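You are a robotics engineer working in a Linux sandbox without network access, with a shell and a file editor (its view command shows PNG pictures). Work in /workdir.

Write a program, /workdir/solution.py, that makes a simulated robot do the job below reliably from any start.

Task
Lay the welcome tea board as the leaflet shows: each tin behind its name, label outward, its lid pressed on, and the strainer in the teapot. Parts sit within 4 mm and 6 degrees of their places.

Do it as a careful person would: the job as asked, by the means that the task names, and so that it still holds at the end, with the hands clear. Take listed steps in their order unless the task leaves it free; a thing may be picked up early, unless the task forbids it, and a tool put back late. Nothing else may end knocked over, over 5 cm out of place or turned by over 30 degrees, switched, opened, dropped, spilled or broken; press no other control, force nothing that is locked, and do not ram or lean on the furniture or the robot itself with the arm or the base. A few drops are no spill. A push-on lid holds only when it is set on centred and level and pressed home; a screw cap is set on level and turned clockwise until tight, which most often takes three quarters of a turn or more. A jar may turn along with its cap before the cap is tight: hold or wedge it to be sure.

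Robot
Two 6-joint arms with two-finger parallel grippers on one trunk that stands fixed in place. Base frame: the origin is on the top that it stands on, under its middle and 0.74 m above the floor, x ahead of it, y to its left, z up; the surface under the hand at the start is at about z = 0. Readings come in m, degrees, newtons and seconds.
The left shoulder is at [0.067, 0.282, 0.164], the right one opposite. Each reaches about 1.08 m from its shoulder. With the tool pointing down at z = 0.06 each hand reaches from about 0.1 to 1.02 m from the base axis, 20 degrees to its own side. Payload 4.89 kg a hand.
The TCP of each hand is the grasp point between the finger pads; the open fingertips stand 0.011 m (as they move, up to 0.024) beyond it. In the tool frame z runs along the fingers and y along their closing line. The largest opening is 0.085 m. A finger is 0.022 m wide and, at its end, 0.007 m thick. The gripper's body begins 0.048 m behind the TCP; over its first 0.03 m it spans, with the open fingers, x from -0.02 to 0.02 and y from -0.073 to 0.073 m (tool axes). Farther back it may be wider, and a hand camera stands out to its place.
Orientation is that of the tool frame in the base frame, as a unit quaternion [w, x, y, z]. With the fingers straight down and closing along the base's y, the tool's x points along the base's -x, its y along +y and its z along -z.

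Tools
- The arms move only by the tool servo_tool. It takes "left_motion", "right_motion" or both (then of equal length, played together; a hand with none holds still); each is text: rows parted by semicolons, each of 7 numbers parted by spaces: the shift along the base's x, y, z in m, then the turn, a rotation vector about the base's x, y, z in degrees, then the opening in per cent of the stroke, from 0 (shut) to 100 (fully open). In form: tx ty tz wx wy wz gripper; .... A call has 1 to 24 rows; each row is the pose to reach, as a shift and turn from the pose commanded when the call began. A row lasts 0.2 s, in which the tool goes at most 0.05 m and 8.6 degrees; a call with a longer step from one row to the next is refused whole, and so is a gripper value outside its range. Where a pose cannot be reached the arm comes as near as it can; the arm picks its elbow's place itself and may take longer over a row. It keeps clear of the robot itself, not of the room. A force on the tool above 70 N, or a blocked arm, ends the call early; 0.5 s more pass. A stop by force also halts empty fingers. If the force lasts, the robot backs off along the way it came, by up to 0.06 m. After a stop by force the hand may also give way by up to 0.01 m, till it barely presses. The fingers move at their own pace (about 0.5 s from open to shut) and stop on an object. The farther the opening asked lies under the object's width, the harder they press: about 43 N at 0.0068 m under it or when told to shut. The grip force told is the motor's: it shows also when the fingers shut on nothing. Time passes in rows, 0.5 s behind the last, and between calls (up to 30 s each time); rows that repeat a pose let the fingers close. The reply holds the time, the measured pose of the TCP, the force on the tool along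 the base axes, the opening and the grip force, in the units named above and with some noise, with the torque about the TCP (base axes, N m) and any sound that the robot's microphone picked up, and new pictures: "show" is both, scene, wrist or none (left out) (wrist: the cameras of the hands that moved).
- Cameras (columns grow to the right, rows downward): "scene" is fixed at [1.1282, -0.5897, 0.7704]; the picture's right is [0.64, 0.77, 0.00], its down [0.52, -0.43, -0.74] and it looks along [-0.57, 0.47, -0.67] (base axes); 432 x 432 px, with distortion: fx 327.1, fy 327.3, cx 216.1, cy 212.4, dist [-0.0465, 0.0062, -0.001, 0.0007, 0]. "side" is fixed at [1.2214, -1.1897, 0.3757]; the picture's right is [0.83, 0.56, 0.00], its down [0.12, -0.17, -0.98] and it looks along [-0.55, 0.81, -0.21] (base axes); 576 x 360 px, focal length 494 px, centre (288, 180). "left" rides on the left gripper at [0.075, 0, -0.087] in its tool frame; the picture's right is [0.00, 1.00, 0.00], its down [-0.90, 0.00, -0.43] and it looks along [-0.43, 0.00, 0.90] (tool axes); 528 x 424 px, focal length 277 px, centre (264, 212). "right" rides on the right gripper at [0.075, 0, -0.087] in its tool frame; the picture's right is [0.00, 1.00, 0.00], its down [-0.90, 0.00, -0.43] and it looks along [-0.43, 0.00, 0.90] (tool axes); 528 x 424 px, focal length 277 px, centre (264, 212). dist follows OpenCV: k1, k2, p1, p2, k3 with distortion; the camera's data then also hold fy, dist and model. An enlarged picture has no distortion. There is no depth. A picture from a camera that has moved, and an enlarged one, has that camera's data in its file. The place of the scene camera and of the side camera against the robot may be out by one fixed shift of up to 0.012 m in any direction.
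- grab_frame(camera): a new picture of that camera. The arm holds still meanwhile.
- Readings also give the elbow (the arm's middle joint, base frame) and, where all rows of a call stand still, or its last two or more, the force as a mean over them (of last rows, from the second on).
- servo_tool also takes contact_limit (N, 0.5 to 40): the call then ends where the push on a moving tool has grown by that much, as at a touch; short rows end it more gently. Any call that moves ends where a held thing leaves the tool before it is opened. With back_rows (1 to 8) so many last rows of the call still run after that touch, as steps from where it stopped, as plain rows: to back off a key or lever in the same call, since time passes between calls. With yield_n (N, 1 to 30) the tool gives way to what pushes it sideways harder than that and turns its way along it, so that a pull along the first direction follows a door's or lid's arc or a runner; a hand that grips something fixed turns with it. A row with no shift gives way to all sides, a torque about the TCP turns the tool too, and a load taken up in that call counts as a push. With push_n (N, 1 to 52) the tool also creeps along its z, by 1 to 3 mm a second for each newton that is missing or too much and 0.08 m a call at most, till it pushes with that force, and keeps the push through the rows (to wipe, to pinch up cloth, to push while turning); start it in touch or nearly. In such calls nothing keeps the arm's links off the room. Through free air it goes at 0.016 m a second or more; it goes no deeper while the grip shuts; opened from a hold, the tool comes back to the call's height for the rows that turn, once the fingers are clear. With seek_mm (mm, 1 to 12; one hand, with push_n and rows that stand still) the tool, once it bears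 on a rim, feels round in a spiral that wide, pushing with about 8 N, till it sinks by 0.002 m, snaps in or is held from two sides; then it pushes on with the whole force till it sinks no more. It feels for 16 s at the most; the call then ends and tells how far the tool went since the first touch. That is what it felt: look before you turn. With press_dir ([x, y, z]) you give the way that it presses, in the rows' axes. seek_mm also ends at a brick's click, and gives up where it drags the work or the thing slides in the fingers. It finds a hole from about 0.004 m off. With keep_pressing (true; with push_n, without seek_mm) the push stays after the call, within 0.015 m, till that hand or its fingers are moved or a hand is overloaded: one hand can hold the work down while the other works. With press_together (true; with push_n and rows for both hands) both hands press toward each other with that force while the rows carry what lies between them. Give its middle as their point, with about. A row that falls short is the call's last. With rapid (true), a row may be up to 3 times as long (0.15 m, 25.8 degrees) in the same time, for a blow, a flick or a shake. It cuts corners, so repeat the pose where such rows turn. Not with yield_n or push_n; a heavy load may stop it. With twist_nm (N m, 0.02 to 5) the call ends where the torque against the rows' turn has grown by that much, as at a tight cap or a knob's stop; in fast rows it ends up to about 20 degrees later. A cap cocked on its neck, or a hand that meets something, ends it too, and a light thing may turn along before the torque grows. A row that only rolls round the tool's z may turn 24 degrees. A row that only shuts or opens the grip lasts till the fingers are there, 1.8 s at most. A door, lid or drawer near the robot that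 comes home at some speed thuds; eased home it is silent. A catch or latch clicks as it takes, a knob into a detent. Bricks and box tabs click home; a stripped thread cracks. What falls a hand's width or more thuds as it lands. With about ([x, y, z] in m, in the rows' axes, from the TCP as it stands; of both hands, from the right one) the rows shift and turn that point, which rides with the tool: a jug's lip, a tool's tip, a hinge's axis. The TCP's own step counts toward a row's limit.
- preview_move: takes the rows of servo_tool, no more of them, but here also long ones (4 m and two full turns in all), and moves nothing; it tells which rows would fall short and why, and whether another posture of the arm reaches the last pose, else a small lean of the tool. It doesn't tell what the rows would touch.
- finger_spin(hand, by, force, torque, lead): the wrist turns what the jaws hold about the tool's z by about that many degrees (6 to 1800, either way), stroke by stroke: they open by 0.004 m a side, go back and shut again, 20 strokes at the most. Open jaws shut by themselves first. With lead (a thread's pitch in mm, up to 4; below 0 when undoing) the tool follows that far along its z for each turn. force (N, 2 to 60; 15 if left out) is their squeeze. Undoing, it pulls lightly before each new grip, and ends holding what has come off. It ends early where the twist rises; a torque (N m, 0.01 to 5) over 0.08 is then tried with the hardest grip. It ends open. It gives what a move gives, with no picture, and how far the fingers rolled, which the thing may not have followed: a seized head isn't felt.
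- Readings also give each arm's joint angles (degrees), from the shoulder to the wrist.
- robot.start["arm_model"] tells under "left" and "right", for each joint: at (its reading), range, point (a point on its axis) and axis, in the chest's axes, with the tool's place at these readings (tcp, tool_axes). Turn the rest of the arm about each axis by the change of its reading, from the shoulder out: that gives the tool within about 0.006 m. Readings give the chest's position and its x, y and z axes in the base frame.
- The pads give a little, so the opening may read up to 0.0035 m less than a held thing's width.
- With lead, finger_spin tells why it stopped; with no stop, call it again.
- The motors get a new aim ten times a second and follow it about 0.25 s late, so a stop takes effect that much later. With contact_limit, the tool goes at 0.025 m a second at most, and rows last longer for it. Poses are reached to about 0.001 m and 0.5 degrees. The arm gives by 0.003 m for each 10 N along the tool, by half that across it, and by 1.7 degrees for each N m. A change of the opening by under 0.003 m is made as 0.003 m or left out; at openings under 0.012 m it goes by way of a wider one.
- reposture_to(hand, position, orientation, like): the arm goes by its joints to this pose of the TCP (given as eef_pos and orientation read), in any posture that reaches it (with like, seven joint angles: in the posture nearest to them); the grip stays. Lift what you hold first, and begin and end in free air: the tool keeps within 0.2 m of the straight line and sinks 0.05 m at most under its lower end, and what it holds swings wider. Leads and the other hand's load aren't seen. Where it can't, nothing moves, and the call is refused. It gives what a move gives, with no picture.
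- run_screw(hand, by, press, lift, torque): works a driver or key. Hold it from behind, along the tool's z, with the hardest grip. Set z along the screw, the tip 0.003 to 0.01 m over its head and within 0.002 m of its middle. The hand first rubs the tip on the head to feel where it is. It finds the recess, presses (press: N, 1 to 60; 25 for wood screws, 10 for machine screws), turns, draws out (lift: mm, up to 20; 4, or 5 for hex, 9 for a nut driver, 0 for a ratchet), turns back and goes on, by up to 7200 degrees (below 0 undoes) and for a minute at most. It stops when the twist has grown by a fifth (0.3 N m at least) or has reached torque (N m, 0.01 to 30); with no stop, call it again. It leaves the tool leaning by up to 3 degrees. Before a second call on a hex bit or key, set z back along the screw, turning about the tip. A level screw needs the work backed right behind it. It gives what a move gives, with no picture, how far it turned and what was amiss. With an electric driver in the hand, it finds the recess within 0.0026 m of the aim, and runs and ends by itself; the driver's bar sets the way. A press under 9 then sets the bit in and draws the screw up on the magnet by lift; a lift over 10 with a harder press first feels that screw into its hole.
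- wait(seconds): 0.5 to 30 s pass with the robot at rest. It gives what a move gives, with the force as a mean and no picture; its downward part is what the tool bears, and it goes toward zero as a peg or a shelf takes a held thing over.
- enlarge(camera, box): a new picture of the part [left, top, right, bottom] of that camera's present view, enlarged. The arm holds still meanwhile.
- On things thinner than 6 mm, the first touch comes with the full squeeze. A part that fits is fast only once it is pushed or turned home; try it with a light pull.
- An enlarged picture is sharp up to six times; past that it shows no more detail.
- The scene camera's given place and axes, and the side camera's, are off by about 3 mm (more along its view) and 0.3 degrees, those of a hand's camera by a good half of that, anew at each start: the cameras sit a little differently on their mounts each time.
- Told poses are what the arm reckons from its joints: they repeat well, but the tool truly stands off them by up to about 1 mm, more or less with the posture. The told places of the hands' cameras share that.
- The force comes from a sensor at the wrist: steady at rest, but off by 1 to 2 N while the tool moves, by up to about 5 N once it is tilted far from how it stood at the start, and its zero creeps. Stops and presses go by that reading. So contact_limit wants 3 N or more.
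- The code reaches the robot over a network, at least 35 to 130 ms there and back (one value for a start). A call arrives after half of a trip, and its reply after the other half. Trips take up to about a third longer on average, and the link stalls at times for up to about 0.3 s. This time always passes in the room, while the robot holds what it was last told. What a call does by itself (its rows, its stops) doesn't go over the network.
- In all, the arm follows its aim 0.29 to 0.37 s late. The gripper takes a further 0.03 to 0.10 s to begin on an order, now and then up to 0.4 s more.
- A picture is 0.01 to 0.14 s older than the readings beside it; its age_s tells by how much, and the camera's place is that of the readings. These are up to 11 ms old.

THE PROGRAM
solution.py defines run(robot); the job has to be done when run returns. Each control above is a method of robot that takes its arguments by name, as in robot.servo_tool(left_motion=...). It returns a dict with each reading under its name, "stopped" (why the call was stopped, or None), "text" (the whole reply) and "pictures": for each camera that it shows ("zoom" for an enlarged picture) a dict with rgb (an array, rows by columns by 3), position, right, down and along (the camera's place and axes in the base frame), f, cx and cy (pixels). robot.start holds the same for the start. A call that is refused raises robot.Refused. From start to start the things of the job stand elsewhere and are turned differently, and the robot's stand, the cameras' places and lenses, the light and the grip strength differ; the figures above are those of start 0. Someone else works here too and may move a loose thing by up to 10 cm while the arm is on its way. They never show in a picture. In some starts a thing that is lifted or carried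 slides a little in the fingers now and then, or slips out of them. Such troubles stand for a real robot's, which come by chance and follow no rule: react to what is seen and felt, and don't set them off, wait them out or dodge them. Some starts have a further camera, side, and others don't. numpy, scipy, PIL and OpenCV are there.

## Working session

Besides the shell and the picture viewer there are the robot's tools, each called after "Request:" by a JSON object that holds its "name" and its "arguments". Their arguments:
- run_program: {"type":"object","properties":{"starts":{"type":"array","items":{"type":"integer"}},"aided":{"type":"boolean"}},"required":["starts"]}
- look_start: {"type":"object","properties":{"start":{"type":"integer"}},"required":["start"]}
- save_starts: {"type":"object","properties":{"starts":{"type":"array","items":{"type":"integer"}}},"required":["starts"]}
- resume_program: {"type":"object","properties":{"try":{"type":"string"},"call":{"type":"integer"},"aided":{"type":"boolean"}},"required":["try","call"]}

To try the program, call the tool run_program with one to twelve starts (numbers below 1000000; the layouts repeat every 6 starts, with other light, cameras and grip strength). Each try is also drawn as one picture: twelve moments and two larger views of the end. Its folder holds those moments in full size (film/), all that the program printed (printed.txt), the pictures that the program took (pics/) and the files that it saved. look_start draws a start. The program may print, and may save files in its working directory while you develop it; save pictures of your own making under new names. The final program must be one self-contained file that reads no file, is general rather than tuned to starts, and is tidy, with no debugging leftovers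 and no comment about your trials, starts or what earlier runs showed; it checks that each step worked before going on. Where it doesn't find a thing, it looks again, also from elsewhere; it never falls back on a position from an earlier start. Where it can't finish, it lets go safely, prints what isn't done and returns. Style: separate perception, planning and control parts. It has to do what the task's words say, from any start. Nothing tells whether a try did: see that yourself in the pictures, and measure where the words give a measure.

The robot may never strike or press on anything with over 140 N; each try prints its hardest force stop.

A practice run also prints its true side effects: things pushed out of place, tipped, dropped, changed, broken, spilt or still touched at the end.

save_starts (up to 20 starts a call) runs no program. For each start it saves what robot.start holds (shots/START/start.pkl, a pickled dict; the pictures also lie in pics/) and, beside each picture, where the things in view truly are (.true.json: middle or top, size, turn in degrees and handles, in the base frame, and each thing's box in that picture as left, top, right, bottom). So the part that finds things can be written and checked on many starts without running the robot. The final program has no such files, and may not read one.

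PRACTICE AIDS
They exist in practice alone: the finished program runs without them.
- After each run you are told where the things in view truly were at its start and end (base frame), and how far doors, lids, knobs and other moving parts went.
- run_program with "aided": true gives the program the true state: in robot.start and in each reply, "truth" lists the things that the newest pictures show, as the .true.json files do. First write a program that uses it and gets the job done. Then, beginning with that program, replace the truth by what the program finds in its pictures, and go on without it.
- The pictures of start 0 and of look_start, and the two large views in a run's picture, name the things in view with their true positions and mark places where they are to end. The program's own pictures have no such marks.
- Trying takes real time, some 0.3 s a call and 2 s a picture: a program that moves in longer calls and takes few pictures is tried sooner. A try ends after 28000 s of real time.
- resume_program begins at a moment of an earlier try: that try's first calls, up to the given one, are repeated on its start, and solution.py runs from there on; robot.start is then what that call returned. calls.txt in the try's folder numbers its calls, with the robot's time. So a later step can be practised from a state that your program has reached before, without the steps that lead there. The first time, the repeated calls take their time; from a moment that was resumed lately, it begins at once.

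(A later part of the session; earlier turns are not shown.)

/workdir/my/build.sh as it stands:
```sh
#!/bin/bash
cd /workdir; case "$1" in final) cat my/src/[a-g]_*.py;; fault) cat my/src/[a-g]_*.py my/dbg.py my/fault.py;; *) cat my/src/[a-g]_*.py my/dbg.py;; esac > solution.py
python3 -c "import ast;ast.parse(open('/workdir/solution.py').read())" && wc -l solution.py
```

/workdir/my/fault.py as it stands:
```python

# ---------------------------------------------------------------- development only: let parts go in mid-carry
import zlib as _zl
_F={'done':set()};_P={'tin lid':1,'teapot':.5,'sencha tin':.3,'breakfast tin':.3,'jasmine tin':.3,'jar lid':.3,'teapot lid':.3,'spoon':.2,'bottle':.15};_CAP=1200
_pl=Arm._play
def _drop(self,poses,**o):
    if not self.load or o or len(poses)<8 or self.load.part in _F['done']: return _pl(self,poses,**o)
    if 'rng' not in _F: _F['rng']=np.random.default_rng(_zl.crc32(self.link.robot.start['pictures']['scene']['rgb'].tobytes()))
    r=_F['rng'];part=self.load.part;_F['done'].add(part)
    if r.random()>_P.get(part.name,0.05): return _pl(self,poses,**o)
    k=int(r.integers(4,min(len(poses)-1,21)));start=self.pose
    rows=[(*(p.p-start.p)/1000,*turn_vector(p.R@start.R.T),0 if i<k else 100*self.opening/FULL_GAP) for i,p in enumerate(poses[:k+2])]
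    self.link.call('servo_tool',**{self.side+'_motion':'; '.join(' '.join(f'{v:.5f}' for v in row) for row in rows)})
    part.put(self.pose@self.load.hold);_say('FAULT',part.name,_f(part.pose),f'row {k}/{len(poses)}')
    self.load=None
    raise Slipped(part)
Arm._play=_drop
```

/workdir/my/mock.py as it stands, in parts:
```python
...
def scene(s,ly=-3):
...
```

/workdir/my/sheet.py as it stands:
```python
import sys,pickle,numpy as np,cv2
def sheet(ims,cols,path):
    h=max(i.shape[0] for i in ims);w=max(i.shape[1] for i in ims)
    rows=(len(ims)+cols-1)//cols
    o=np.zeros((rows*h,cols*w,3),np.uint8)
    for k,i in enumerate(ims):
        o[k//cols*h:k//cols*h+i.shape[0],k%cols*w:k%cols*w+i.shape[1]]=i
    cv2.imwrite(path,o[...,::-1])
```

View /workdir/runs/032_start85/film.png

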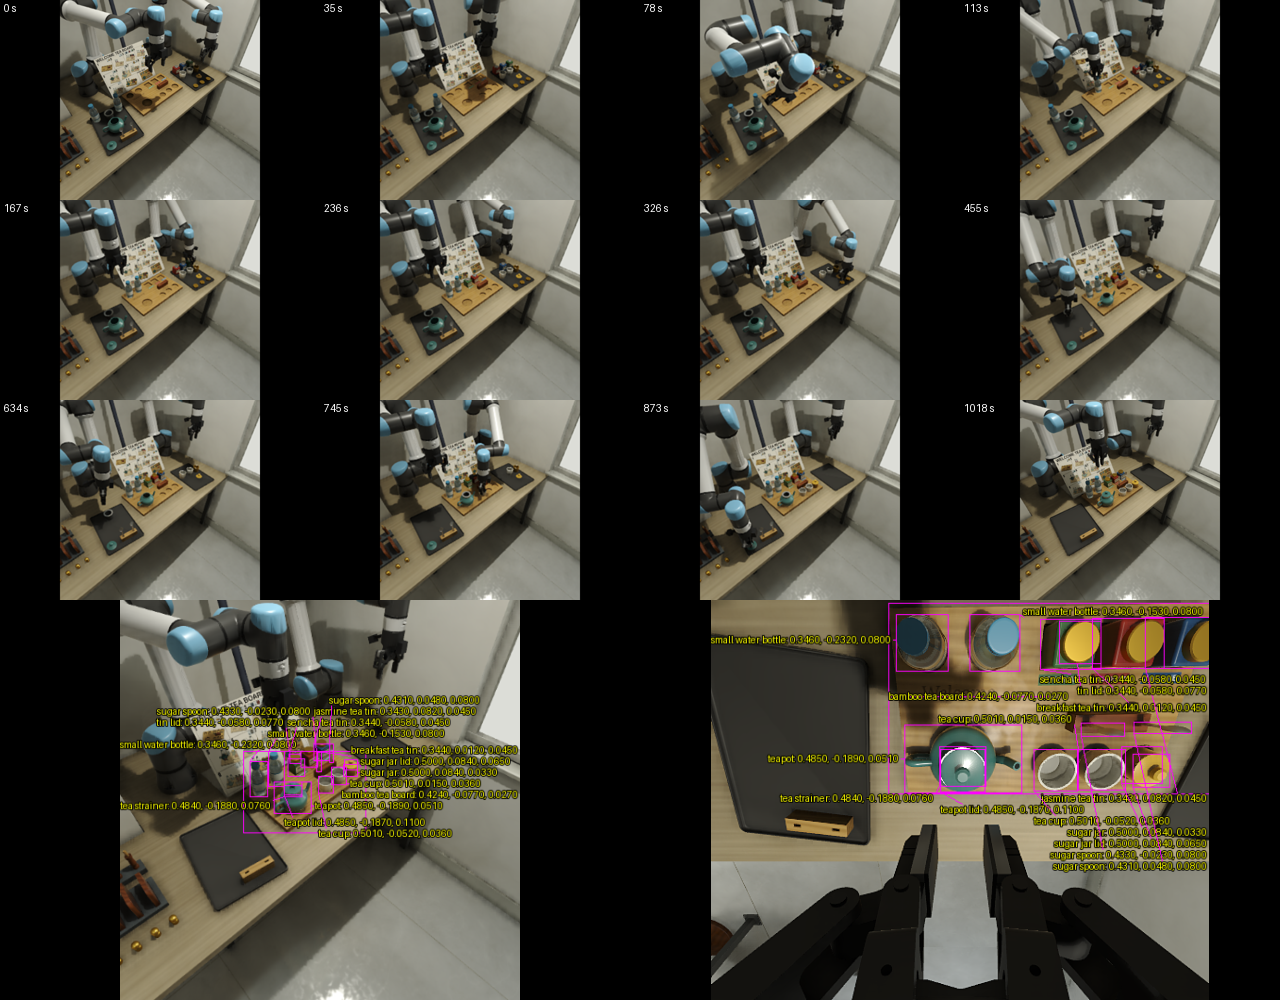

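```bash
cd /workdir; ls runs/032_start85 runs/032_start85/film; head -5 runs/032_start85/calls.txt; ls shots | head -30; python3 - <<'E'
import json,glob
f=sorted(glob.glob('/workdir/shots/*/pics/*scene.true.json'))[0]
t=json.load(open(f)); print(f); print(json.dumps(t)[:2500])
E
sed -n 140,466p my/src/b_catalogue.py
```

```text
runs/032_start85:
calls.txt
film
film.png
pics
printed.txt
solution.py

runs/032_start85/film:
00_0s.png
01_35s.png
02_78s.png
03_113s.png
04_167s.png
05_236s.png
06_326s.png
07_455s.png
08_634s.png
09_745s.png
10_873s.png
11_1018s.png
1 2.2 s servo_tool
2 2.3 s grab_frame
3 5.1 s servo_tool
4 7.5 s servo_tool
5 10.4 s servo_tool
0
1
10
11
2
3
4
5
6
7
8
9
/workdir/shots/0/pics/000_scene.true.json
{"time_s": 0.0, "things": [{"name": "bamboo tea board", "centre": [0.494, -0.08, 0.027], "size": [0.4, 0.25, 0.054], "yaw": 85.0, "tilt": 0, "foot_top_z": [0.0, 0.054], "box": [144, 173, 282, 265]}, {"name": "small water bottle", "centre": [0.373, -0.503, 0.076], "size": [0.05, 0.05, 0.14], "yaw": 84.0, "tilt": 0, "foot_top_z": [0.006, 0.146], "box": [63, 218, 90, 260]}, {"name": "small water bottle", "centre": [0.39, -0.348, 0.076], "size": [0.05, 0.05, 0.14], "yaw": 84.0, "tilt": 0, "foot_top_z": [0.006, 0.146], "box": [116, 198, 137, 239]}, {"name": "sencha tea tin", "centre": [0.376, 0.391, 0.041], "size": [0.048, 0.048, 0.069], "yaw": 89.0, "tilt": 0, "foot_top_z": [0.006, 0.075], "box": [274, 137, 290, 155]}, {"name": "breakfast tea tin", "centre": [0.374, 0.235, 0.041], "size": [0.048, 0.048, 0.069], "yaw": 89.0, "tilt": 0, "foot_top_z": [0.006, 0.075], "box": [247, 148, 264, 170]}, {"name": "jasmine tea tin", "centre": [0.375, 0.313, 0.041], "size": [0.048, 0.048, 0.069], "yaw": 89.0, "tilt": 0, "foot_top_z": [0.006, 0.075], "box": [260, 143, 277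, 160]}, {"name": "teapot", "centre": [0.517, -0.442, 0.047], "size": [0.16, 0.092, 0.082], "yaw": 84.0, "tilt": 0, "foot_top_z": [0.006, 0.088], "box": [91, 245, 144, 283]}, {"name": "tea strainer", "centre": [0.413, -0.429, 0.032], "size": [0.058, 0.058, 0.051], "yaw": 84.0, "tilt": 0, "foot_top_z": [0.006, 0.057], "box": [97, 232, 117, 255]}, {"name": "teapot lid", "centre": [0.599, -0.523, 0.022], "size": [0.056, 0.056, 0.031], "yaw": 84.0, "tilt": 0, "foot_top_z": [0.006, 0.037], "box": [98, 298, 120, 317]}, {"name": "tea cup", "centre": [0.456, 0.233, 0.032], "size": [0.055, 0.055, 0.052], "yaw": 89.0, "tilt": 0, "foot_top_z": [0.006, 0.058], "box": [262, 160, 277, 177]}, {"name": "tea cup", "centre": [0.457, 0.314, 0.032], "size": [0.055, 0.055, 0.052], "yaw": 89.0, "tilt": 0, "foot_top_z": [0.006, 0.058], "box": [277, 153, 291, 170]}, {"name": "sugar jar", "centre": [0.459, 0.393, 0.029], "size": [0.05, 0.05, 0.046], "yaw": 89.0, "tilt": 0, "foot_top_z": [0.006, 0.052], "box": [290, 148, 304, 164]}, {"name": "sugar jar lid", "centre": [0.537, 0.348, 0.022], "size": [0.05, 0.05, 0.031], "yaw": 89.0, "tilt": 0, "foot_top_z": [0.006, 0.037], "box": [298, 166, 310, 176]}, {"name": "sugar spoon", "centre": [0.604, -0.446, 0.064], "size": [0.023, 0.005, 0.112], "yaw": 84.0, "tilt": 2, "foot_top_z": [0.008, 0.12], "box": [125, 268, 136, 290]}, {"name": "sugar spoon", "centre": [0.611, -0.382, 0.064], "size
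                x, y = math.cos(angle), math.sin(angle)
                flanks.append(line((r0 * x, r0 * y, z0), (r1 * x, r1 * y, z1),
                                   math.ceil((z1 - z0) / 4)))
        return flanks


def chain(points, radius):
    return [(a, b, radius) for a, b in zip(points, points[1:])]


def box_edges(half_x, half_y, bottom, top, spacing):
    uprights = [line((x, y, bottom), (x, y, top), math.ceil((top - bottom) / spacing))
                for x in (-half_x, half_x) for y in (-half_y, half_y)]
    return uprights + [rectangle(0, 0, z, half_x, half_y, spacing) for z in (bottom, top)]


def tin_shape(paint):
    half, shoulder, rounding = 24.0, 60.0, 3.6
    core, low, high = half - rounding, rounding, shoulder - rounding
    flat = half - 0.4 * rounding
    corners = [(core, core), (core, -core), (-core, -core), (-core, core), (core, core)]
    rods = [((x, y, low), (x, y, high), rounding) for x, y in corners[:4]]
    for z in (low, high):
        rods += chain([(x, y, z) for x, y in corners], rounding)
    return Shape(
        bulk=[box((-half, half), (-half, half), (0, shoulder), rounding),
              cylinder(17, shoulder, 69)],
        profile=[(16.5, shoulder), (16.5, 67.5), (15, 69)], sharp=(1, 2), rods=rods,
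        solid=[box((-half, half), (-half, half), (low, high), rounding),
               box((-flat, flat), (-flat, flat), (0.5, shoulder - 0.5), rounding)],
        patch=rectangle(0, 0, shoulder - 3, 20, 20, 8)[0], paint=paint, period=90)


class SpoonShape(Shape):
    """A flat handle with an oval bowl at its top."""
    BOWL_CENTRE, BOWL_RADII = np.array([0, 0, 94]), np.array([2.5, 11.5, 18])

    def __init__(self):
        edges = [line((x, y, 3), (x, y, 72), 16) for x in (-1.2, 1.2) for y in (-4.4, 4.4)]
        edges += [line((-1, y, 0), (1, y, 0), 8) for y in (-2.8, 2.8)]
        super().__init__(
            bulk=[box((-2, 2), (-5, 5), (0, 74)), box((-4, 4), (-12, 12), (74, 112))], edges=edges,
            solid=[box((-1.2, 1.2), (-4.4, 4.4), (3, 74)), box((-1.2, 1.2), (-2.8, 2.8), (0, 3))],
            period=180)

    def contains(self, points):
        in_bowl = np.linalg.norm((points - self.BOWL_CENTRE) / self.BOWL_RADII, axis=-1) < 0.95
        return in_bowl | super().contains(points)

    def _rings(self, eye):
        sight = unit((eye - self.BOWL_CENTRE) / self.BOWL_RADII)
        stretch = np.linalg.svd(sight[None])[2][[1, 2, 0]] * self.BOWL_RADII
        points, tangents = circle(1, 0, 40)
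        return [(points @ stretch + self.BOWL_CENTRE, unit(tangents @ stretch))]


def knob_lid_shape(radius, plug, paint):
    return Shape(
        bulk=[cylinder(radius, 0, 10), cylinder(9, 10, 31)],
        profile=[(plug - 2, 0), (plug, 2), (plug, 7), (radius, 7), (radius, 9), (4.8, 13.3),
                 (4.8, 17.5), (8.8, 18.5), (8.8, 28.3), (6, 31)], sharp=(4, 8, 9),
        patch=circle(radius - 6, 10, 20)[0], paint=paint, stages=(50, 130))


BOTTLE = Shape(
    bulk=[cylinder(25, 0, 105), cylinder(17, 105, 140)],
    profile=[(22, 0), (25, 3), (25.2, 29), (25.2, 33), (25.2, 66), (25.2, 70), (24.8, 88),
             (21, 100), (10, 120), (13.7, 122), (13.7, 139), (13.2, 140)], sharp=(2, 3, 4, 5, 11),
    patch=circle(8, 134, 12)[0], paint='blue')
TINS = {paint: tin_shape(paint) for paint in ('green', 'red', 'blue')}
TIN_LID = Shape(
    bulk=[cylinder(20, 0, 14)], profile=[(17.8, 11), (17.8, 0), (20, 0), (20, 12.4), (18.5, 14)],
    sharp=range(5), patch=circle(11, 11, 16)[0], paint='gold')
TEAPOT = Shape(
    bulk=[cylinder(47, 0, 62), cylinder(39, 62, 70), cylinder(28, 70, 82),
          box((-5, 5), (-81, -40), (24, 66)), box((-6, 6), (40, 77), (32, 75))],
    profile=[(32, 0), (33.7, 2), (33.7, 14), (43, 26), (47, 32.5), (46.5, 51), (42.5, 60.5),
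             (27, 74.5), (27, 82), (23.7, 81.8), (23.7, 74), (42, 48), (30, 4)], sharp=(7, 8, 9),
    rods=chain([(0, -44, 58), (0, -65, 61), (0, -73, 57), (0, -76, 48), (0, -76, 38), (0, -72, 31),
                (0, -64, 29.5), (0, -46, 29.5)], 4.6)
    + chain([(0, 47, 39), (0, 63, 48), (0, 71.5, 72.5)], 5.4),
    patch=circle(36, 67, 24)[0], paint='teal', period=360)
STRAINER = Shape(
    bulk=[cylinder(23, 0, 41), cylinder(29, 41, 51)],
    profile=[(18.5, 0), (22.8, 4.5), (22.8, 41), (29, 41), (29, 51), (21, 51), (20, 50), (20, 4)],
    sharp=(3, 4, 5, 6), patch=circle(25, 48, 20)[0], paint='pale')
JAR = Shape(
    bulk=[cylinder(25, 0, 46)],
    profile=[(23.5, 0), (25, 1.5), (25, 46), (22, 45.6), (22, 4)], sharp=(2, 3),
    patch=circle(23.5, 42, 20)[0], paint='gold')
CUP = Shape(
    bulk=[cylinder(27.5, 0, 52)],
    profile=[(19.5, 0), (21, 1.5), (21, 12.5), (27.5, 25), (27.5, 51.7), (24.6, 51.7), (24.6, 26),
             (18, 14), (18, 4)], sharp=(4, 5), patch=circle(26, 48, 20)[0], paint='pale')
JAR_LID = knob_lid_shape(25, 21, 'gold')
TEAPOT_LID = knob_lid_shape(28, 19, 'teal')
SPOON = SpoonShape()
SPOON_HOLDER = Shape(
    bulk=[box((-12, 12), (-50, 50), (0, 31.5))], solid=[box((-12, 12), (-50, 50), (0, 31.5))],
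    edges=box_edges(12, 50, 0, 31.5, 5) + [rectangle(0, y, 31.5, 3.4, 6.7, 3) for y in (-32, 32)],
    patch=rectangle(0, 0, 31.5, 8, 20, 6)[0], paint='wood', period=180)
HOLDER_SLOTS = [Pose((0, y, 2)) for y in (-32, 32)]
TIN_LABEL = np.array([(24, y, z) for y in range(-16, 17, 4) for z in range(18, 43, 4)], float)

TABLE_TOP, TRAY_FLOOR, TRAY_RIM = 0.0, 6.0, 13.0
TRAY_AREA = box((-156, 156), (-116, 116), (-500, 500), 12)
TRAY = Shape(
    bulk=[box((s * 149, s * 156), (-116, 116), (0, TRAY_RIM)) for s in (-1, 1)]
    + [box((-156, 156), (s * 109, s * 116), (0, TRAY_RIM)) for s in (-1, 1)],
    edges=[rectangle(0, 0, 12, 155, 115, 8, 14)], period=180)

# The board's frame: x toward the guest, y along the board, the origin under its middle.
BOARD_TOP, RECESS_FLOOR, CHAMFER = 22.0, 10.0, 1.5
BOTTLE_PLACES = [(-80, -75), (-80, -155)]
TIN_PLACES = [(-80, 20), (-80, 90), (-80, 160)]
TEAPOT_PLACE, JAR_PLACE = (60, -110), (78, 160)
CUP_PLACES = [(78, 25), (78, 92)]
SPOON_PLACES = [(12, 125), (12, 55)]
NAME_PLATE_X, REST_TOP, SLOT_FLOOR = -42, 54.0, 24.0


class BoardShape(Shape):
    """The board with its recesses, name plates and spoon rest."""

    def __init__(self):
        rounds = [(*place, 25.8) for place in BOTTLE_PLACES + [JAR_PLACE]]
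        rounds += [(*place, 21.9) for place in CUP_PLACES] + [(*TEAPOT_PLACE, 34.6)]
        levels = [(BOARD_TOP, CHAMFER), (BOARD_TOP - CHAMFER, 0), (RECESS_FLOOR, 0)]
        edges = [rectangle(0, 0, BOARD_TOP, 125, 200, 10, 5)]
        self.hollows = []
        for z, wider in levels:
            edges += [circle(r + wider, z, 24, x, y) for x, y, r in rounds]
            edges += [rectangle(x, y, z, 24.7 + wider, 24.7 + wider, 9, 4) for x, y in TIN_PLACES]
        for x, y, r, corner in ([(x, y, r, r) for x, y, r in rounds]
                                + [(x, y, 24.7, 0) for x, y in TIN_PLACES]):
            self.hollows.append(box((x - r, x + r), (y - r, y + r), (0, 50), corner))
        edges += [rectangle(NAME_PLATE_X, y, BOARD_TOP + 0.2, 6.9, 25.9, 7, 1)
                  for _, y in TIN_PLACES]
        edges += [rectangle(12, 90, REST_TOP, 12, 50, 6, 1)]
        edges += [rectangle(x, y, REST_TOP, 3.6, 6.7, 4, 1) for x, y in SPOON_PLACES]
        rest = box((0, 24), (40, 140), (BOARD_TOP, REST_TOP))
        super().__init__(bulk=[box((-125, 125), (-200, 200), (0, BOARD_TOP)), rest], edges=edges,
                         solid=[rest], patch=rectangle(0, 0, BOARD_TOP, 117, 192, 30)[0],
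                         paint='wood', period=360)

    def contains(self, points):
        inside = super().contains(points)
        low = points[..., 2] < BOARD_TOP - 0.2
        flare = np.clip(points[low][:, 2] - BOARD_TOP + CHAMFER, 0, None)
        inside[low] = distance_to(self.hollows, points[low]) > flare + 0.1
        return inside


BOARD = BoardShape()

# The leaflet stands loose behind the board and leans on a prop; its origin is under its low edge.
CARD = Pose((0, 0, 2), turn(y=-30))
CARD_HALF_WIDTH, CARD_HEIGHT = 212.5, 302.0
CARD_CORNERS = CARD([(0, -CARD_HALF_WIDTH, 0), (0, CARD_HALF_WIDTH, 0),
                     (0, CARD_HALF_WIDTH, CARD_HEIGHT), (0, -CARD_HALF_WIDTH, CARD_HEIGHT)])
LEAFLET = Shape(
    bulk=[box((-3, 0), (-CARD_HALF_WIDTH, CARD_HALF_WIDTH), (0, CARD_HEIGHT)).carried_by(CARD),
          box((-2, 2), (-130, 130), (0, 227)).carried_by(Pose((-187, 0, 0), turn(y=15))),
          box((-188, 0), (-CARD_HALF_WIDTH, CARD_HALF_WIDTH), (0, 6))],
    edges=[line(CARD_CORNERS[i - 1], CARD_CORNERS[i], 30) for i in range(4)], period=360)

# The furniture of the work place.
TABLE = box((-500, 715), (-1000, 538), (-100, TABLE_TOP))
SIDE_WALL = box((-500, 1500), (538, 900), (-100, 1500))
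PILLAR = box((-500, 224), (-1000, -610), (-100, 1500))
BACK_WALL = box((-600, -235), (-1000, 900), (-100, 1500))
RACKS = box((310, 600), (-1000, -660), (TABLE_TOP, 130))
WALLS = [SIDE_WALL, PILLAR, BACK_WALL]
ARM_FEET = [cylinder(70, TABLE_TOP, 235).carried_by(Pose((60, y, 0))) for y in (-420, 420)]


@dataclass(frozen=True, eq=False)
class Grip:
    """A way to hold a shape.

    width is the gap of the pads on it, tips the fingertips' height above its base and slack the
    room on each side of the open fingers. yaws lists the hand's yaws against the shape. Pads on
    flat faces square the shape up. weight is the most that the shape weighs, in N.
    """
    shape: Shape
    width: float
    tips: float
    slack: float
    yaws: tuple = tuple(range(0, 360, 15))
    flat: bool = False
    weight: float = 0.8

    @property
    def opening(self):
        return self.width + 2 * self.slack

    @property
    def overlap(self):
        """How far the shape may slide down before it leaves the fingers."""
        return self.shape.height - self.tips

    @property
    def twist(self):
        """How far the shape may turn in the fingers."""
        return 0 if self.flat else self.shape.twist


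TIN_NAMES = {'green': 'sencha tin', 'red': 'breakfast tin', 'blue': 'jasmine tin'}
GRIPS = {
    'bottle': Grip(BOTTLE, 27.4, 118, 10, weight=3),
    **{TIN_NAMES[paint]: Grip(shape, 48, 30, 6, (0, 90, 180, 270), flat=True)
       for paint, shape in TINS.items()},
    'tin lid': Grip(TIN_LID, 40, 5, 4),
    'teapot': Grip(TEAPOT, 54, 74.5, 7, (90, 270), weight=3.5),
    'strainer': Grip(STRAINER, 58, 38, 7),
    'cup': Grip(CUP, 55, 35, 6),
    'sugar jar': Grip(JAR, 50, 26, 6),
    'jar lid': Grip(JAR_LID, 17.6, 15.5, 8),
    'teapot lid': Grip(TEAPOT_LID, 17.6, 15.5, 8),
    'spoon': Grip(SPOON, 4.5, 62, 9, (90, 270), flat=True, weight=0.2)}
GRIPS_WHEN_FALLEN = {
    'bottle': [Grip(BOTTLE, 50, 52, 7, weight=3), GRIPS['bottle']],
    'jar lid': [GRIPS['jar lid'], Grip(JAR_LID, 50, -7, 5)],
    'teapot lid': [GRIPS['teapot lid'], Grip(TEAPOT_LID, 56, -7, 5)],
    'spoon': [Grip(SPOON, width, tips, 4, (0, 180), flat=True, weight=0.2)
              for width, tips in ((8.8, 36), (8.8, 15), (8.8, -5), (23, 72))]}


@dataclass(eq=False)
class Thing:
    """Something on the table. seat is its pose on the thing that carries it, None if unknown."""
    name: str
    shape: Shape
    seat: Pose = None
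    carrier: 'Thing' = None
    last_seen: np.ndarray = None

    @property
    def pose(self):
        return self.carrier.pose @ self.seat if self.carrier else self.seat

    @property
    def middle(self):
        return self.pose(self.shape.middle)

    def seen_at(self, pose):
        self.seat = self.carrier.pose.inverse() @ pose if self.carrier else pose

    def put(self, pose, carrier=None):
        self.carrier = carrier
        self.seen_at(pose)

    def blocks(self):
        return self.shape.blocks_at(self.pose) if self.seat else []

    def corners(self, margin):
        """Points that enclose the thing with a margin."""
        return np.vstack([Block(block.pose, block.half + margin).skin(1000)
                          for block in self.blocks()])


@dataclass(eq=False)
class Part(Thing):
    """A part to be laid at place on support. It sinks in by entry, and may have to snap on."""
    support: Thing = None
    place: Pose = None
    entry: float = 0.0
    snaps: bool = False
    snapped: bool = False
    label_seen: bool = False
    tried_grasps: tuple = ()

    @property
    def goal(self):
        return self.support.pose @ self.place

    @property
    def fallen(self):
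        return self.pose.tilt > 40

    @property
    def grips(self):
        usual = [GRIPS[self.name]]
        return GRIPS_WHEN_FALLEN.get(self.name, usual) if self.fallen else usual

    @property
    def facing_known(self):
        return self.label_seen or self.shape not in TINS.values()

    @property
    def spins(self):
        """The turns about its axis that leave the part as good in its place."""
        return (0,) if self.shape.period else range(0, 360, 15)

    @property
    def in_place(self):
        if not (self.seat and self.support.seat and self.facing_known):
            return False
        off = self.goal.inverse() @ self.pose
        yaw = abs(off.yaw) if self.shape.period else 0
        return np.linalg.norm(off.p) < 4 and max(off.tilt, yaw) < 6

    @property
    def laid(self):
        return self.in_place and (self.snapped or not self.snaps)


def leaflet_steps(board, plate_paints):
    """The parts in the leaflet's order; plate_paints tells which name stands before each tin."""
    def part(name, support, place, entry, snaps=False):
        return Part(name, GRIPS[name].shape, support=support, place=Pose(place), entry=entry,
                    snaps=snaps)

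    def in_recess(name, place):
        return part(name, board, (*place, RECESS_FLOOR), BOARD_TOP - RECESS_FLOOR)

    bottles = [in_recess('bottle', place) for place in BOTTLE_PLACES]
    tins = [in_recess(TIN_NAMES[paint], place) for paint, place in zip(plate_paints, TIN_PLACES)]
    tin_lids = [part('tin lid', tin, (0, 0, 60), 9, snaps=True) for tin in tins]
    teapot = in_recess('teapot', TEAPOT_PLACE)
    strainer = part('strainer', teapot, (0, 0, 39.5), 42.5)
    jar = in_recess('sugar jar', JAR_PLACE)
    cups = [in_recess('cup', place) for place in CUP_PLACES]
    lids = [part('jar lid', jar, (0, 0, 39), 7), part('teapot lid', strainer, (0, 0, 44), 7)]
    spoons = [part('spoon', board, (*place, SLOT_FLOOR), REST_TOP - SLOT_FLOOR)
              for place in SPOON_PLACES]
    return bottles + tins + tin_lids + [teapot, strainer] + cups + [jar] + lids + spoons
```

```bash
cd /workdir; awk '$2>420 && $2<720' runs/032_start85/calls.txt | awk '{printf "%s:%s:%s  ", $1,$2,substr($4,1,5)} END{print ""}'; ls runs/032_start85/pics/*.png | wc -l; python3 - <<'E'
import json,glob,os
for f in sorted(glob.glob('/workdir/runs/032_start85/pics/*.json'),key=lambda f:int(os.path.basename(f).split('_')[0])):
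    j=json.load(open(f))
    t=j.get('time_s',j.get('time'))
    if f.endswith('000_left.json'): print(j.keys())
    if t and 400<t<720: print(os.path.basename(f),t,[round(x*1000) for x in j['position']],round(j.get('f',0)))
E
```

```text
236:421.9:servo  237:423.5:servo  238:423.6:enlar  239:425.3:servo  240:426.4:wait  241:429.6:servo  242:429.8:grab_  243:430.0:enlar  244:432.1:servo  245:435.1:servo  246:436.6:servo  247:437.9:servo  248:438.0:grab_  249:438.2:enlar  250:443.2:servo  251:447.8:servo  252:448.0:enlar  253:449.2:wait  254:451.6:servo  255:453.2:servo  256:453.3:enlar  257:455.0:servo  258:456.2:wait  259:460.0:servo  260:460.1:grab_  261:460.4:enlar  262:462.4:servo  263:463.6:servo  264:464.8:servo  265:466.6:servo  266:468.2:servo  267:468.3:grab_  268:468.6:enlar  269:470.6:servo  270:472.5:servo  271:474.1:servo  272:474.2:grab_  273:474.5:enlar  274:476.6:servo  275:478.4:servo  276:480.0:servo  277:480.2:grab_  278:480.4:enlar  279:482.6:servo  280:483.8:servo  281:485.0:servo  282:486.8:servo  283:488.4:servo  284:488.5:grab_  285:488.8:enlar  286:490.9:servo  287:492.1:servo  288:493.2:servo  289:495.1:servo  290:496.7:servo  291:496.8:grab_  292:497.1:enlar  293:499.1:servo  294:500.3:servo  295:501.5:servo  296:503.1:servo  297:506.3:servo  298:510.5:servo  299:513.8:servo  300:515.4:servo  301:516.8:servo  302:521.6:servo  303:521.7:enlar  304:525.9:servo  305:526.0:enlar  306:528.8:servo  307:529.0:enlar  308:531.2:servo  309:532.8:servo  310:532.9:enlar  311:538.1:servo  312:542.7:servo  313:542.8:enlar  314:544.0:wait  315:546.4:servo  316:548.0:servo  317:548.1:enlar  318:549.8:servo  319:550.9:wait  320:554.7:servo  321:554.9:grab_  322:555.1:enlar  323:557.1:servo  324:558.3:servo  325:560.1:servo  326:561.7:servo  327:561.9:grab_  328:562.1:enlar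  329:564.2:servo  330:565.4:servo  331:567.2:servo  332:568.8:servo  333:568.9:grab_  334:569.1:enlar  335:571.3:servo  336:572.4:servo  337:573.6:servo  338:575.4:servo  339:577.0:servo  340:577.1:grab_  341:577.4:enlar  342:579.5:servo  343:580.7:servo  344:581.9:servo  345:583.8:servo  346:585.4:servo  347:585.5:grab_  348:585.7:enlar  349:587.8:servo  350:589.0:servo  351:590.2:servo  352:592.0:servo  353:593.6:servo  354:593.7:grab_  355:593.9:enlar  356:596.0:servo  357:597.9:servo  358:601.1:servo  359:605.2:servo  360:608.4:servo  361:610.0:servo  362:611.5:servo  363:616.3:servo  364:617.3:servo  365:617.4:enlar  366:621.6:servo  367:621.7:enlar  368:624.6:servo  369:624.7:enlar  370:626.9:servo  371:628.4:servo  372:628.5:enlar  373:633.9:servo  374:638.5:servo  375:638.6:enlar  376:639.8:servo  377:641.0:servo  378:642.2:wait  379:644.6:servo  380:646.2:servo  381:646.3:enlar  382:648.0:servo  383:649.1:wait  384:652.9:servo  385:653.0:grab_  386:653.3:enlar  387:655.3:servo  388:657.1:servo  389:658.7:servo  390:658.8:grab_  391:659.0:enlar  392:661.1:servo  393:662.3:servo  394:663.5:servo  395:667.0:servo  396:668.6:servo  397:670.0:servo  398:670.1:grab_  399:670.3:enlar  400:674.1:servo  401:676.3:servo  402:680.9:servo  403:681.0:enlar  404:682.3:servo  405:683.4:wait  406:686.0:servo  407:687.5:servo  408:687.7:enlar  409:689.3:servo  410:690.5:wait  411:692.0:servo  412:693.8:servo  413:697.8:servo  414:698.0:enlar  415:701.3:servo  416:701.4:enlar  417:703.3:servo  418:703.4:enlar  419:707.0:servo  420:707.2:enlar  421:709.8:servo  422:710.0:enlar  423:712.2:servo  424:713.7:servo  425:713.8:enlar  426:717.1:servo  
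166
dict_keys(['position', 'right', 'down', 'along', 'f', 'cx', 'cy', 'age_s'])
```

```bash
cd /workdir/my; cp ../solution.py final_v9.py; ./build.sh; ls ../runs/032_start85/pics | sed -n 1,400p | grep png | tr '\n' ' '
```

```text
2339 solution.py
000_left.png 000_right.png 000_scene.png 000_side.png 002_right.png 015_right.png 019_zoom.png 021_left.png 025_left.png 028_zoom.png 030_zoom.png 034_zoom.png 037_right.png 041_right.png 043_zoom.png 046_zoom.png 049_zoom.png 056_zoom.png 061_right.png 062_zoom.png 070_right.png 071_zoom.png 074_zoom.png 081_zoom.png 087_right.png 088_zoom.png 096_right.png 097_zoom.png 102_zoom.png 109_zoom.png 116_left.png 117_zoom.png 124_left.png 125_zoom.png 130_zoom.png 137_zoom.png 142_left.png 143_zoom.png 151_left.png 152_zoom.png 156_zoom.png 163_zoom.png 168_left.png 169_zoom.png 176_left.png 177_zoom.png 181_zoom.png 187_zoom.png 192_left.png 193_zoom.png 200_left.png 201_zoom.png 211_zoom.png 218_zoom.png 222_left.png 223_zoom.png 231_left.png 232_zoom.png 242_zoom.png 248_zoom.png 253_left.png 254_zoom.png 259_left.png 260_zoom.png 271_zoom.png 276_zoom.png 280_right.png 281_zoom.png 287_right.png 288_zoom.png 291_zoom.png 295_zoom.png 300_right.png 301_zoom.png 307_right.png 308_zoom.png 312_right.png 313_zoom.png 318_right.png 319_zoom.png 325_right.png 326_zoom.png 332_right.png 333_zoom.png 345_zoom.png 347_zoom.png 349_zoom.png 352_zoom.png 356_zoom.png 360_zoom.png 364_right.png 365_zoom.png 370_right.png 371_zoom.png 377_right.png 378_zoom.png 384_right.png 385_zoom.png 391_right.png 392_zoom.png 398_right.png 399_zoom.png 410_zoom.png 412_zoom.png 414_zoom.png 417_zoom.png 421_zoom.png 427_zoom.png 431_right.png 432_zoom.png 436_right.png 437_zoom.png 445_right.png 446_zoom.png 450_zoom.png 455_zoom.png 461_zoom.png 463_zoom.png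 465_zoom.png 468_zoom.png 470_zoom.png 473_zoom.png 476_zoom.png 481_zoom.png 486_left.png 487_zoom.png 495_left.png 496_zoom.png 499_zoom.png 505_zoom.png 509_left.png 510_zoom.png 515_left.png 516_zoom.png 521_zoom.png 526_zoom.png 530_left.png 531_zoom.png 538_left.png 539_zoom.png 542_zoom.png 549_zoom.png 553_left.png 554_zoom.png 561_left.png 562_zoom.png 566_zoom.png 573_zoom.png 578_right.png 579_zoom.png 584_right.png 585_zoom.png 588_zoom.png 599_right.png 600_zoom.png 608_right.png 609_zoom.png 613_zoom.png 624_right.png 625_zoom.png 632_right.png 633_zoom.png 635_zoom.png 637_zoom.png 640_right.png 648_left.png 
```

Request:
{"name": "run_program", "arguments": {"starts": [85]}}

```text
start 85: the program ran to its end; ended at 843 s after 477 calls; force stops 0; side effects: none; picture: runs/033_start85/film.png
truly, at the start (base frame, m): bamboo tea board middle [0.424, -0.077, 0.027], turned 91.0 degrees; small water bottle middle [0.369, -0.512, 0.076], turned 82.0 degrees; small water bottle middle [0.391, -0.358, 0.076], turned 82.0 degrees; sencha tea tin middle [0.395, 0.389, 0.041], turned 83.0 degrees; breakfast tea tin middle [0.376, 0.234, 0.041], turned 83.0 degrees; jasmine tea tin middle [0.385, 0.312, 0.041], turned 83.0 degrees; teapot middle [0.515, -0.457, 0.047], turned 82.0 degrees; tea strainer middle [0.412, -0.44, 0.032], turned 82.0 degrees; teapot lid middle [0.594, -0.54, 0.022], turned 82.0 degrees; tea cup middle [0.457, 0.223, 0.032], turned 83.0 degrees; tea cup middle [0.467, 0.304, 0.032], turned 83.0 degrees; sugar jar middle [0.476, 0.382, 0.029], turned 83.0 degrees; sugar jar lid middle [0.55, 0.33, 0.022], turned 83.0 degrees; sugar spoon middle [0.602, -0.464, 0.064], turned 82.0 degrees; sugar spoon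 middle [0.611, -0.4, 0.064], turned 82.0 degrees; tin lid middle [0.606, 0.211, 0.013], turned 173.0 degrees
truly, at the end (base frame, m): bamboo tea board middle [0.424, -0.077, 0.027], turned 91.0 degrees; small water bottle middle [0.346, -0.233, 0.08], turned 82.0 degrees; small water bottle middle [0.346, -0.152, 0.08], turned 82.0 degrees; sencha tea tin middle [0.344, -0.057, 0.045], turned 91.0 degrees; breakfast tea tin middle [0.344, 0.012, 0.045], turned 91.0 degrees; jasmine tea tin middle [0.343, 0.082, 0.045], turned 91.0 degrees; teapot middle [0.485, -0.189, 0.051], turned 91.0 degrees; tea strainer middle [0.484, -0.187, 0.076], turned 82.0 degrees; teapot lid middle [0.485, -0.187, 0.11], turned 81.0 degrees; tea cup middle [0.501, -0.051, 0.036], turned 83.0 degrees; tea cup middle [0.501, 0.016, 0.036], turned 83.0 degrees; sugar jar middle [0.5, 0.084, 0.033], turned 84.0 degrees; sugar jar lid middle [0.501, 0.085, 0.065], turned 83.0 degrees; sugar spoon middle [0.437, -0.021, 0.08], turned 91.0 degrees; sugar spoon middle [0.432, 0.048, 0.08], turned 90.0 degrees; tin lid middle [0.344, -0.057, 0.077], turned 175.0 degrees
trouble: the tin lid is not where it was
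the tea board is laid
```

```bash
cd /workdir/my; cat > u6.py <<'E'
from lib import *
d='/workdir/runs/032_start85/pics/'
ims=[]
for n in '281_zoom 288_zoom 295_zoom 300_right 301_zoom 308_zoom 313_zoom 333_zoom 360_zoom 365_zoom 371_zoom 399_zoom 427_zoom 432_zoom 437_zoom 446_zoom'.split():
    im=cv2.imread(d+n+'.png')[...,::-1].copy(); im=(255*(im/255)**.7).astype('u1'); im=cv2.resize(im,(440,353))
    cv2.putText(im,n,(4,16),0,.5,(255,255,0),1);ims.append(im)
sheet(ims,4,'z.png')
E
python3 u6.py; grep -n -E "strainer|STRAINER|TEAPOT " ../runs/033_start85/dbg.txt | cut -c1-150 | tail -22; grep -A22 "take_aim right strainer" ../runs/033_start85/dbg.txt | cut -c1-150
```

```text
250:245   fit TEAPOT (517.1,-453.8,6.0|-8.6,t0.0) d 1.2 0.1 0.0 -0.0 0.0 -0.4 s0.49 p0.50
254:251   fit TEAPOT (517.8,-454.1,6.0|-7.5,t0.1) d -0.4 -0.7 0.0 0.0 -0.0 0.7 s0.49 p0.39
259:256   fit TEAPOT (487.0,-185.6,52.2|0.4,t0.3) d 0.0 -0.3 0.6 0.0 -0.0 -0.3 s0.50 p0.56
260:256   fit TEAPOT (486.4,-185.5,52.3|0.4,t0.4) d -0.1 -0.3 0.1 0.6 -0.1 0.0 s0.49 p0.56
266:262   fit TEAPOT (487.0,-185.9,10.4|0.8,t0.0) d -0.0 -0.6 0.4 -0.0 0.0 0.0 s0.49 p0.42
267:262 advance strainer
268:262 plan strainer right place (411.9,-439.1,6.0|0.8,t0.0)>(487.0,-185.9,49.9|0.8,t0.0) yaw 61>61 lean 12>12 1.9s
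270:265   fit STRAINER (413.2,-439.4,6.0|0.8,t0.0) d 1.2 -0.3 0.0 0.0 -0.0 -0.0 s0.58 p1.00
271:265 pick_up right strainer
274:271   fit STRAINER (413.6,-439.3,6.0|0.7,t0.6) d -0.4 -0.4 0.0 0.0 -0.0 0.0 s0.60 p1.00
277:274 take_aim right strainer
279:275   fit TEAPOT (486.2,-186.3,10.4|1.4,t0.0) d -0.5 -0.4 0.0 -0.0 0.0 0.6 s0.46 p0.50
280:276   fit STRAINER (487.2,-186.1,123.0|0.8,t0.1) d 0.0 -0.0 -0.1 0.0 0.0 0.0 s0.72 p1.00
281:276   fit STRAINER (486.5,-186.0,123.1|0.8,t1.0) d -0.0 -0.1 0.2 0.9 0.3 0.0 s0.74 p1.00
284:281 take_aim right strainer
286:282   fit TEAPOT (486.1,-186.2,10.4|1.5,t0.0) d -0.2 -0.1 0.0 -0.0 0.0 0.0 s0.46 p0.67
287:283   fit STRAINER (485.9,-186.3,123.0|1.8,t0.1) d 0.0 -0.1 0.7 -0.0 0.0 0.0 s0.56 p1.00
288:283   fit STRAINER (485.3,-186.4,122.7|1.9,t1.3) d 0.6 -0.3 -0.4 0.8 1.0 0.0 s0.74 p1.00
291:286 release strainer short 0.0
292:288 inspect right strainer
294:290   fit STRAINER (485.8,-186.3,49.9|1.5,t0.0) d -0.3 0.2 0.0 0.0 0.0 0.0 s0.60 p1.00
390:394   fit STRAINER (485.8,-186.3,49.9|1.5,t0.0) d 0.3 -0.0 0.0 -0.0 0.0 -0.0 s0.45 p1.00
274 take_aim right strainer
275   fit BOARD (425.2,-76.1,0.0|0.7,t0.0) d -0.3 0.1 0.0 -0.0 0.0 -0.1 s0.57 p1.00
275   fit TEAPOT (486.2,-186.3,10.4|1.4,t0.0) d -0.5 -0.4 0.0 -0.0 0.0 0.6 s0.46 p0.50
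276   fit STRAINER (487.2,-186.1,123.0|0.8,t0.1) d 0.0 -0.0 -0.1 0.0 0.0 0.0 s0.72 p1.00
276   fit STRAINER (486.5,-186.0,123.1|0.8,t1.0) d -0.0 -0.1 0.2 0.9 0.3 0.0 s0.74 p1.00
277    feel {'contact_limit': 6}  z 157.0 F [-0.2  0.   0. ] gap 58.0
280    feel {'contact_limit': 7} STOP z 146.0 F [ 1.  -0.1  0.1] gap 58.0
281 take_aim right strainer
282   fit BOARD (425.3,-75.9,0.0|0.8,t0.0) d 0.1 0.2 0.0 0.0 0.0 0.1 s0.55 p1.00
282   fit TEAPOT (486.1,-186.2,10.4|1.5,t0.0) d -0.2 -0.1 0.0 -0.0 0.0 0.0 s0.46 p0.67
283   fit STRAINER (485.9,-186.3,123.0|1.8,t0.1) d 0.0 -0.1 0.7 -0.0 0.0 0.0 s0.56 p1.00
283   fit STRAINER (485.3,-186.4,122.7|1.9,t1.3) d 0.6 -0.3 -0.4 0.8 1.0 0.0 s0.74 p1.00
284    feel {'contact_limit': 6}  z 157.4 F [-0.5 -0.5  0.1] gap 58.0
286    feel {'contact_limit': 7} STOP z 108.6 F [-0.4 -0.4  0.7] gap 58.0
286 release strainer short 0.0
288 inspect right strainer
289   fit BOARD (425.4,-76.1,0.0|0.7,t0.0) d 0.1 -0.2 0.0 0.0 0.0 -0.1 s0.58 p1.00
290   fit STRAINER (485.8,-186.3,49.9|1.5,t0.0) d -0.3 0.2 0.0 0.0 0.0 0.0 s0.60 p1.00
290 advance cup
290 plan cup left place (456.9,224.5,6.0|0.7,t0.0)>(503.1,-50.1,10.0|0.7,t0.0) yaw 31>31 lean 0>0 0.3s
293    feel {'contact_limit': 6}  z 99.9 F [ 0.  -0.1  0.1] gap 67.2
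294   fit CUP (457.7,224.0,6.0|0.7,t0.0) d 0.8 -0.5 0.0 0.0 -0.0 0.0 s0.68 p1.00
294 pick_up left cup
297    wait [-0.19, -0.12, 0.13] [-0.35, -0.5, -0.25]
298    feel {'contact_limit': 6}  z 60.5 F [-0.5 -0.2  0.3] gap 67.2
300   fit CUP (457.4,224.9,6.0|0.5,t0.4) d -0.1 -0.0 -0.0 0.0 0.0 0.0 s0.59 p1.00
301    feel {'contact_limit': 20}  z 75.2 F [-0.3 -0.5 -1.6] gap 54.0
302    wait [-0.15, -0.69, -1.6] [-0.3, -0.56, -0.29]
304    feel {'contact_limit': 6}  z 107.5 F [-0.1 -0.7 -0.3] gap 54.0
304 take_aim left cup
```

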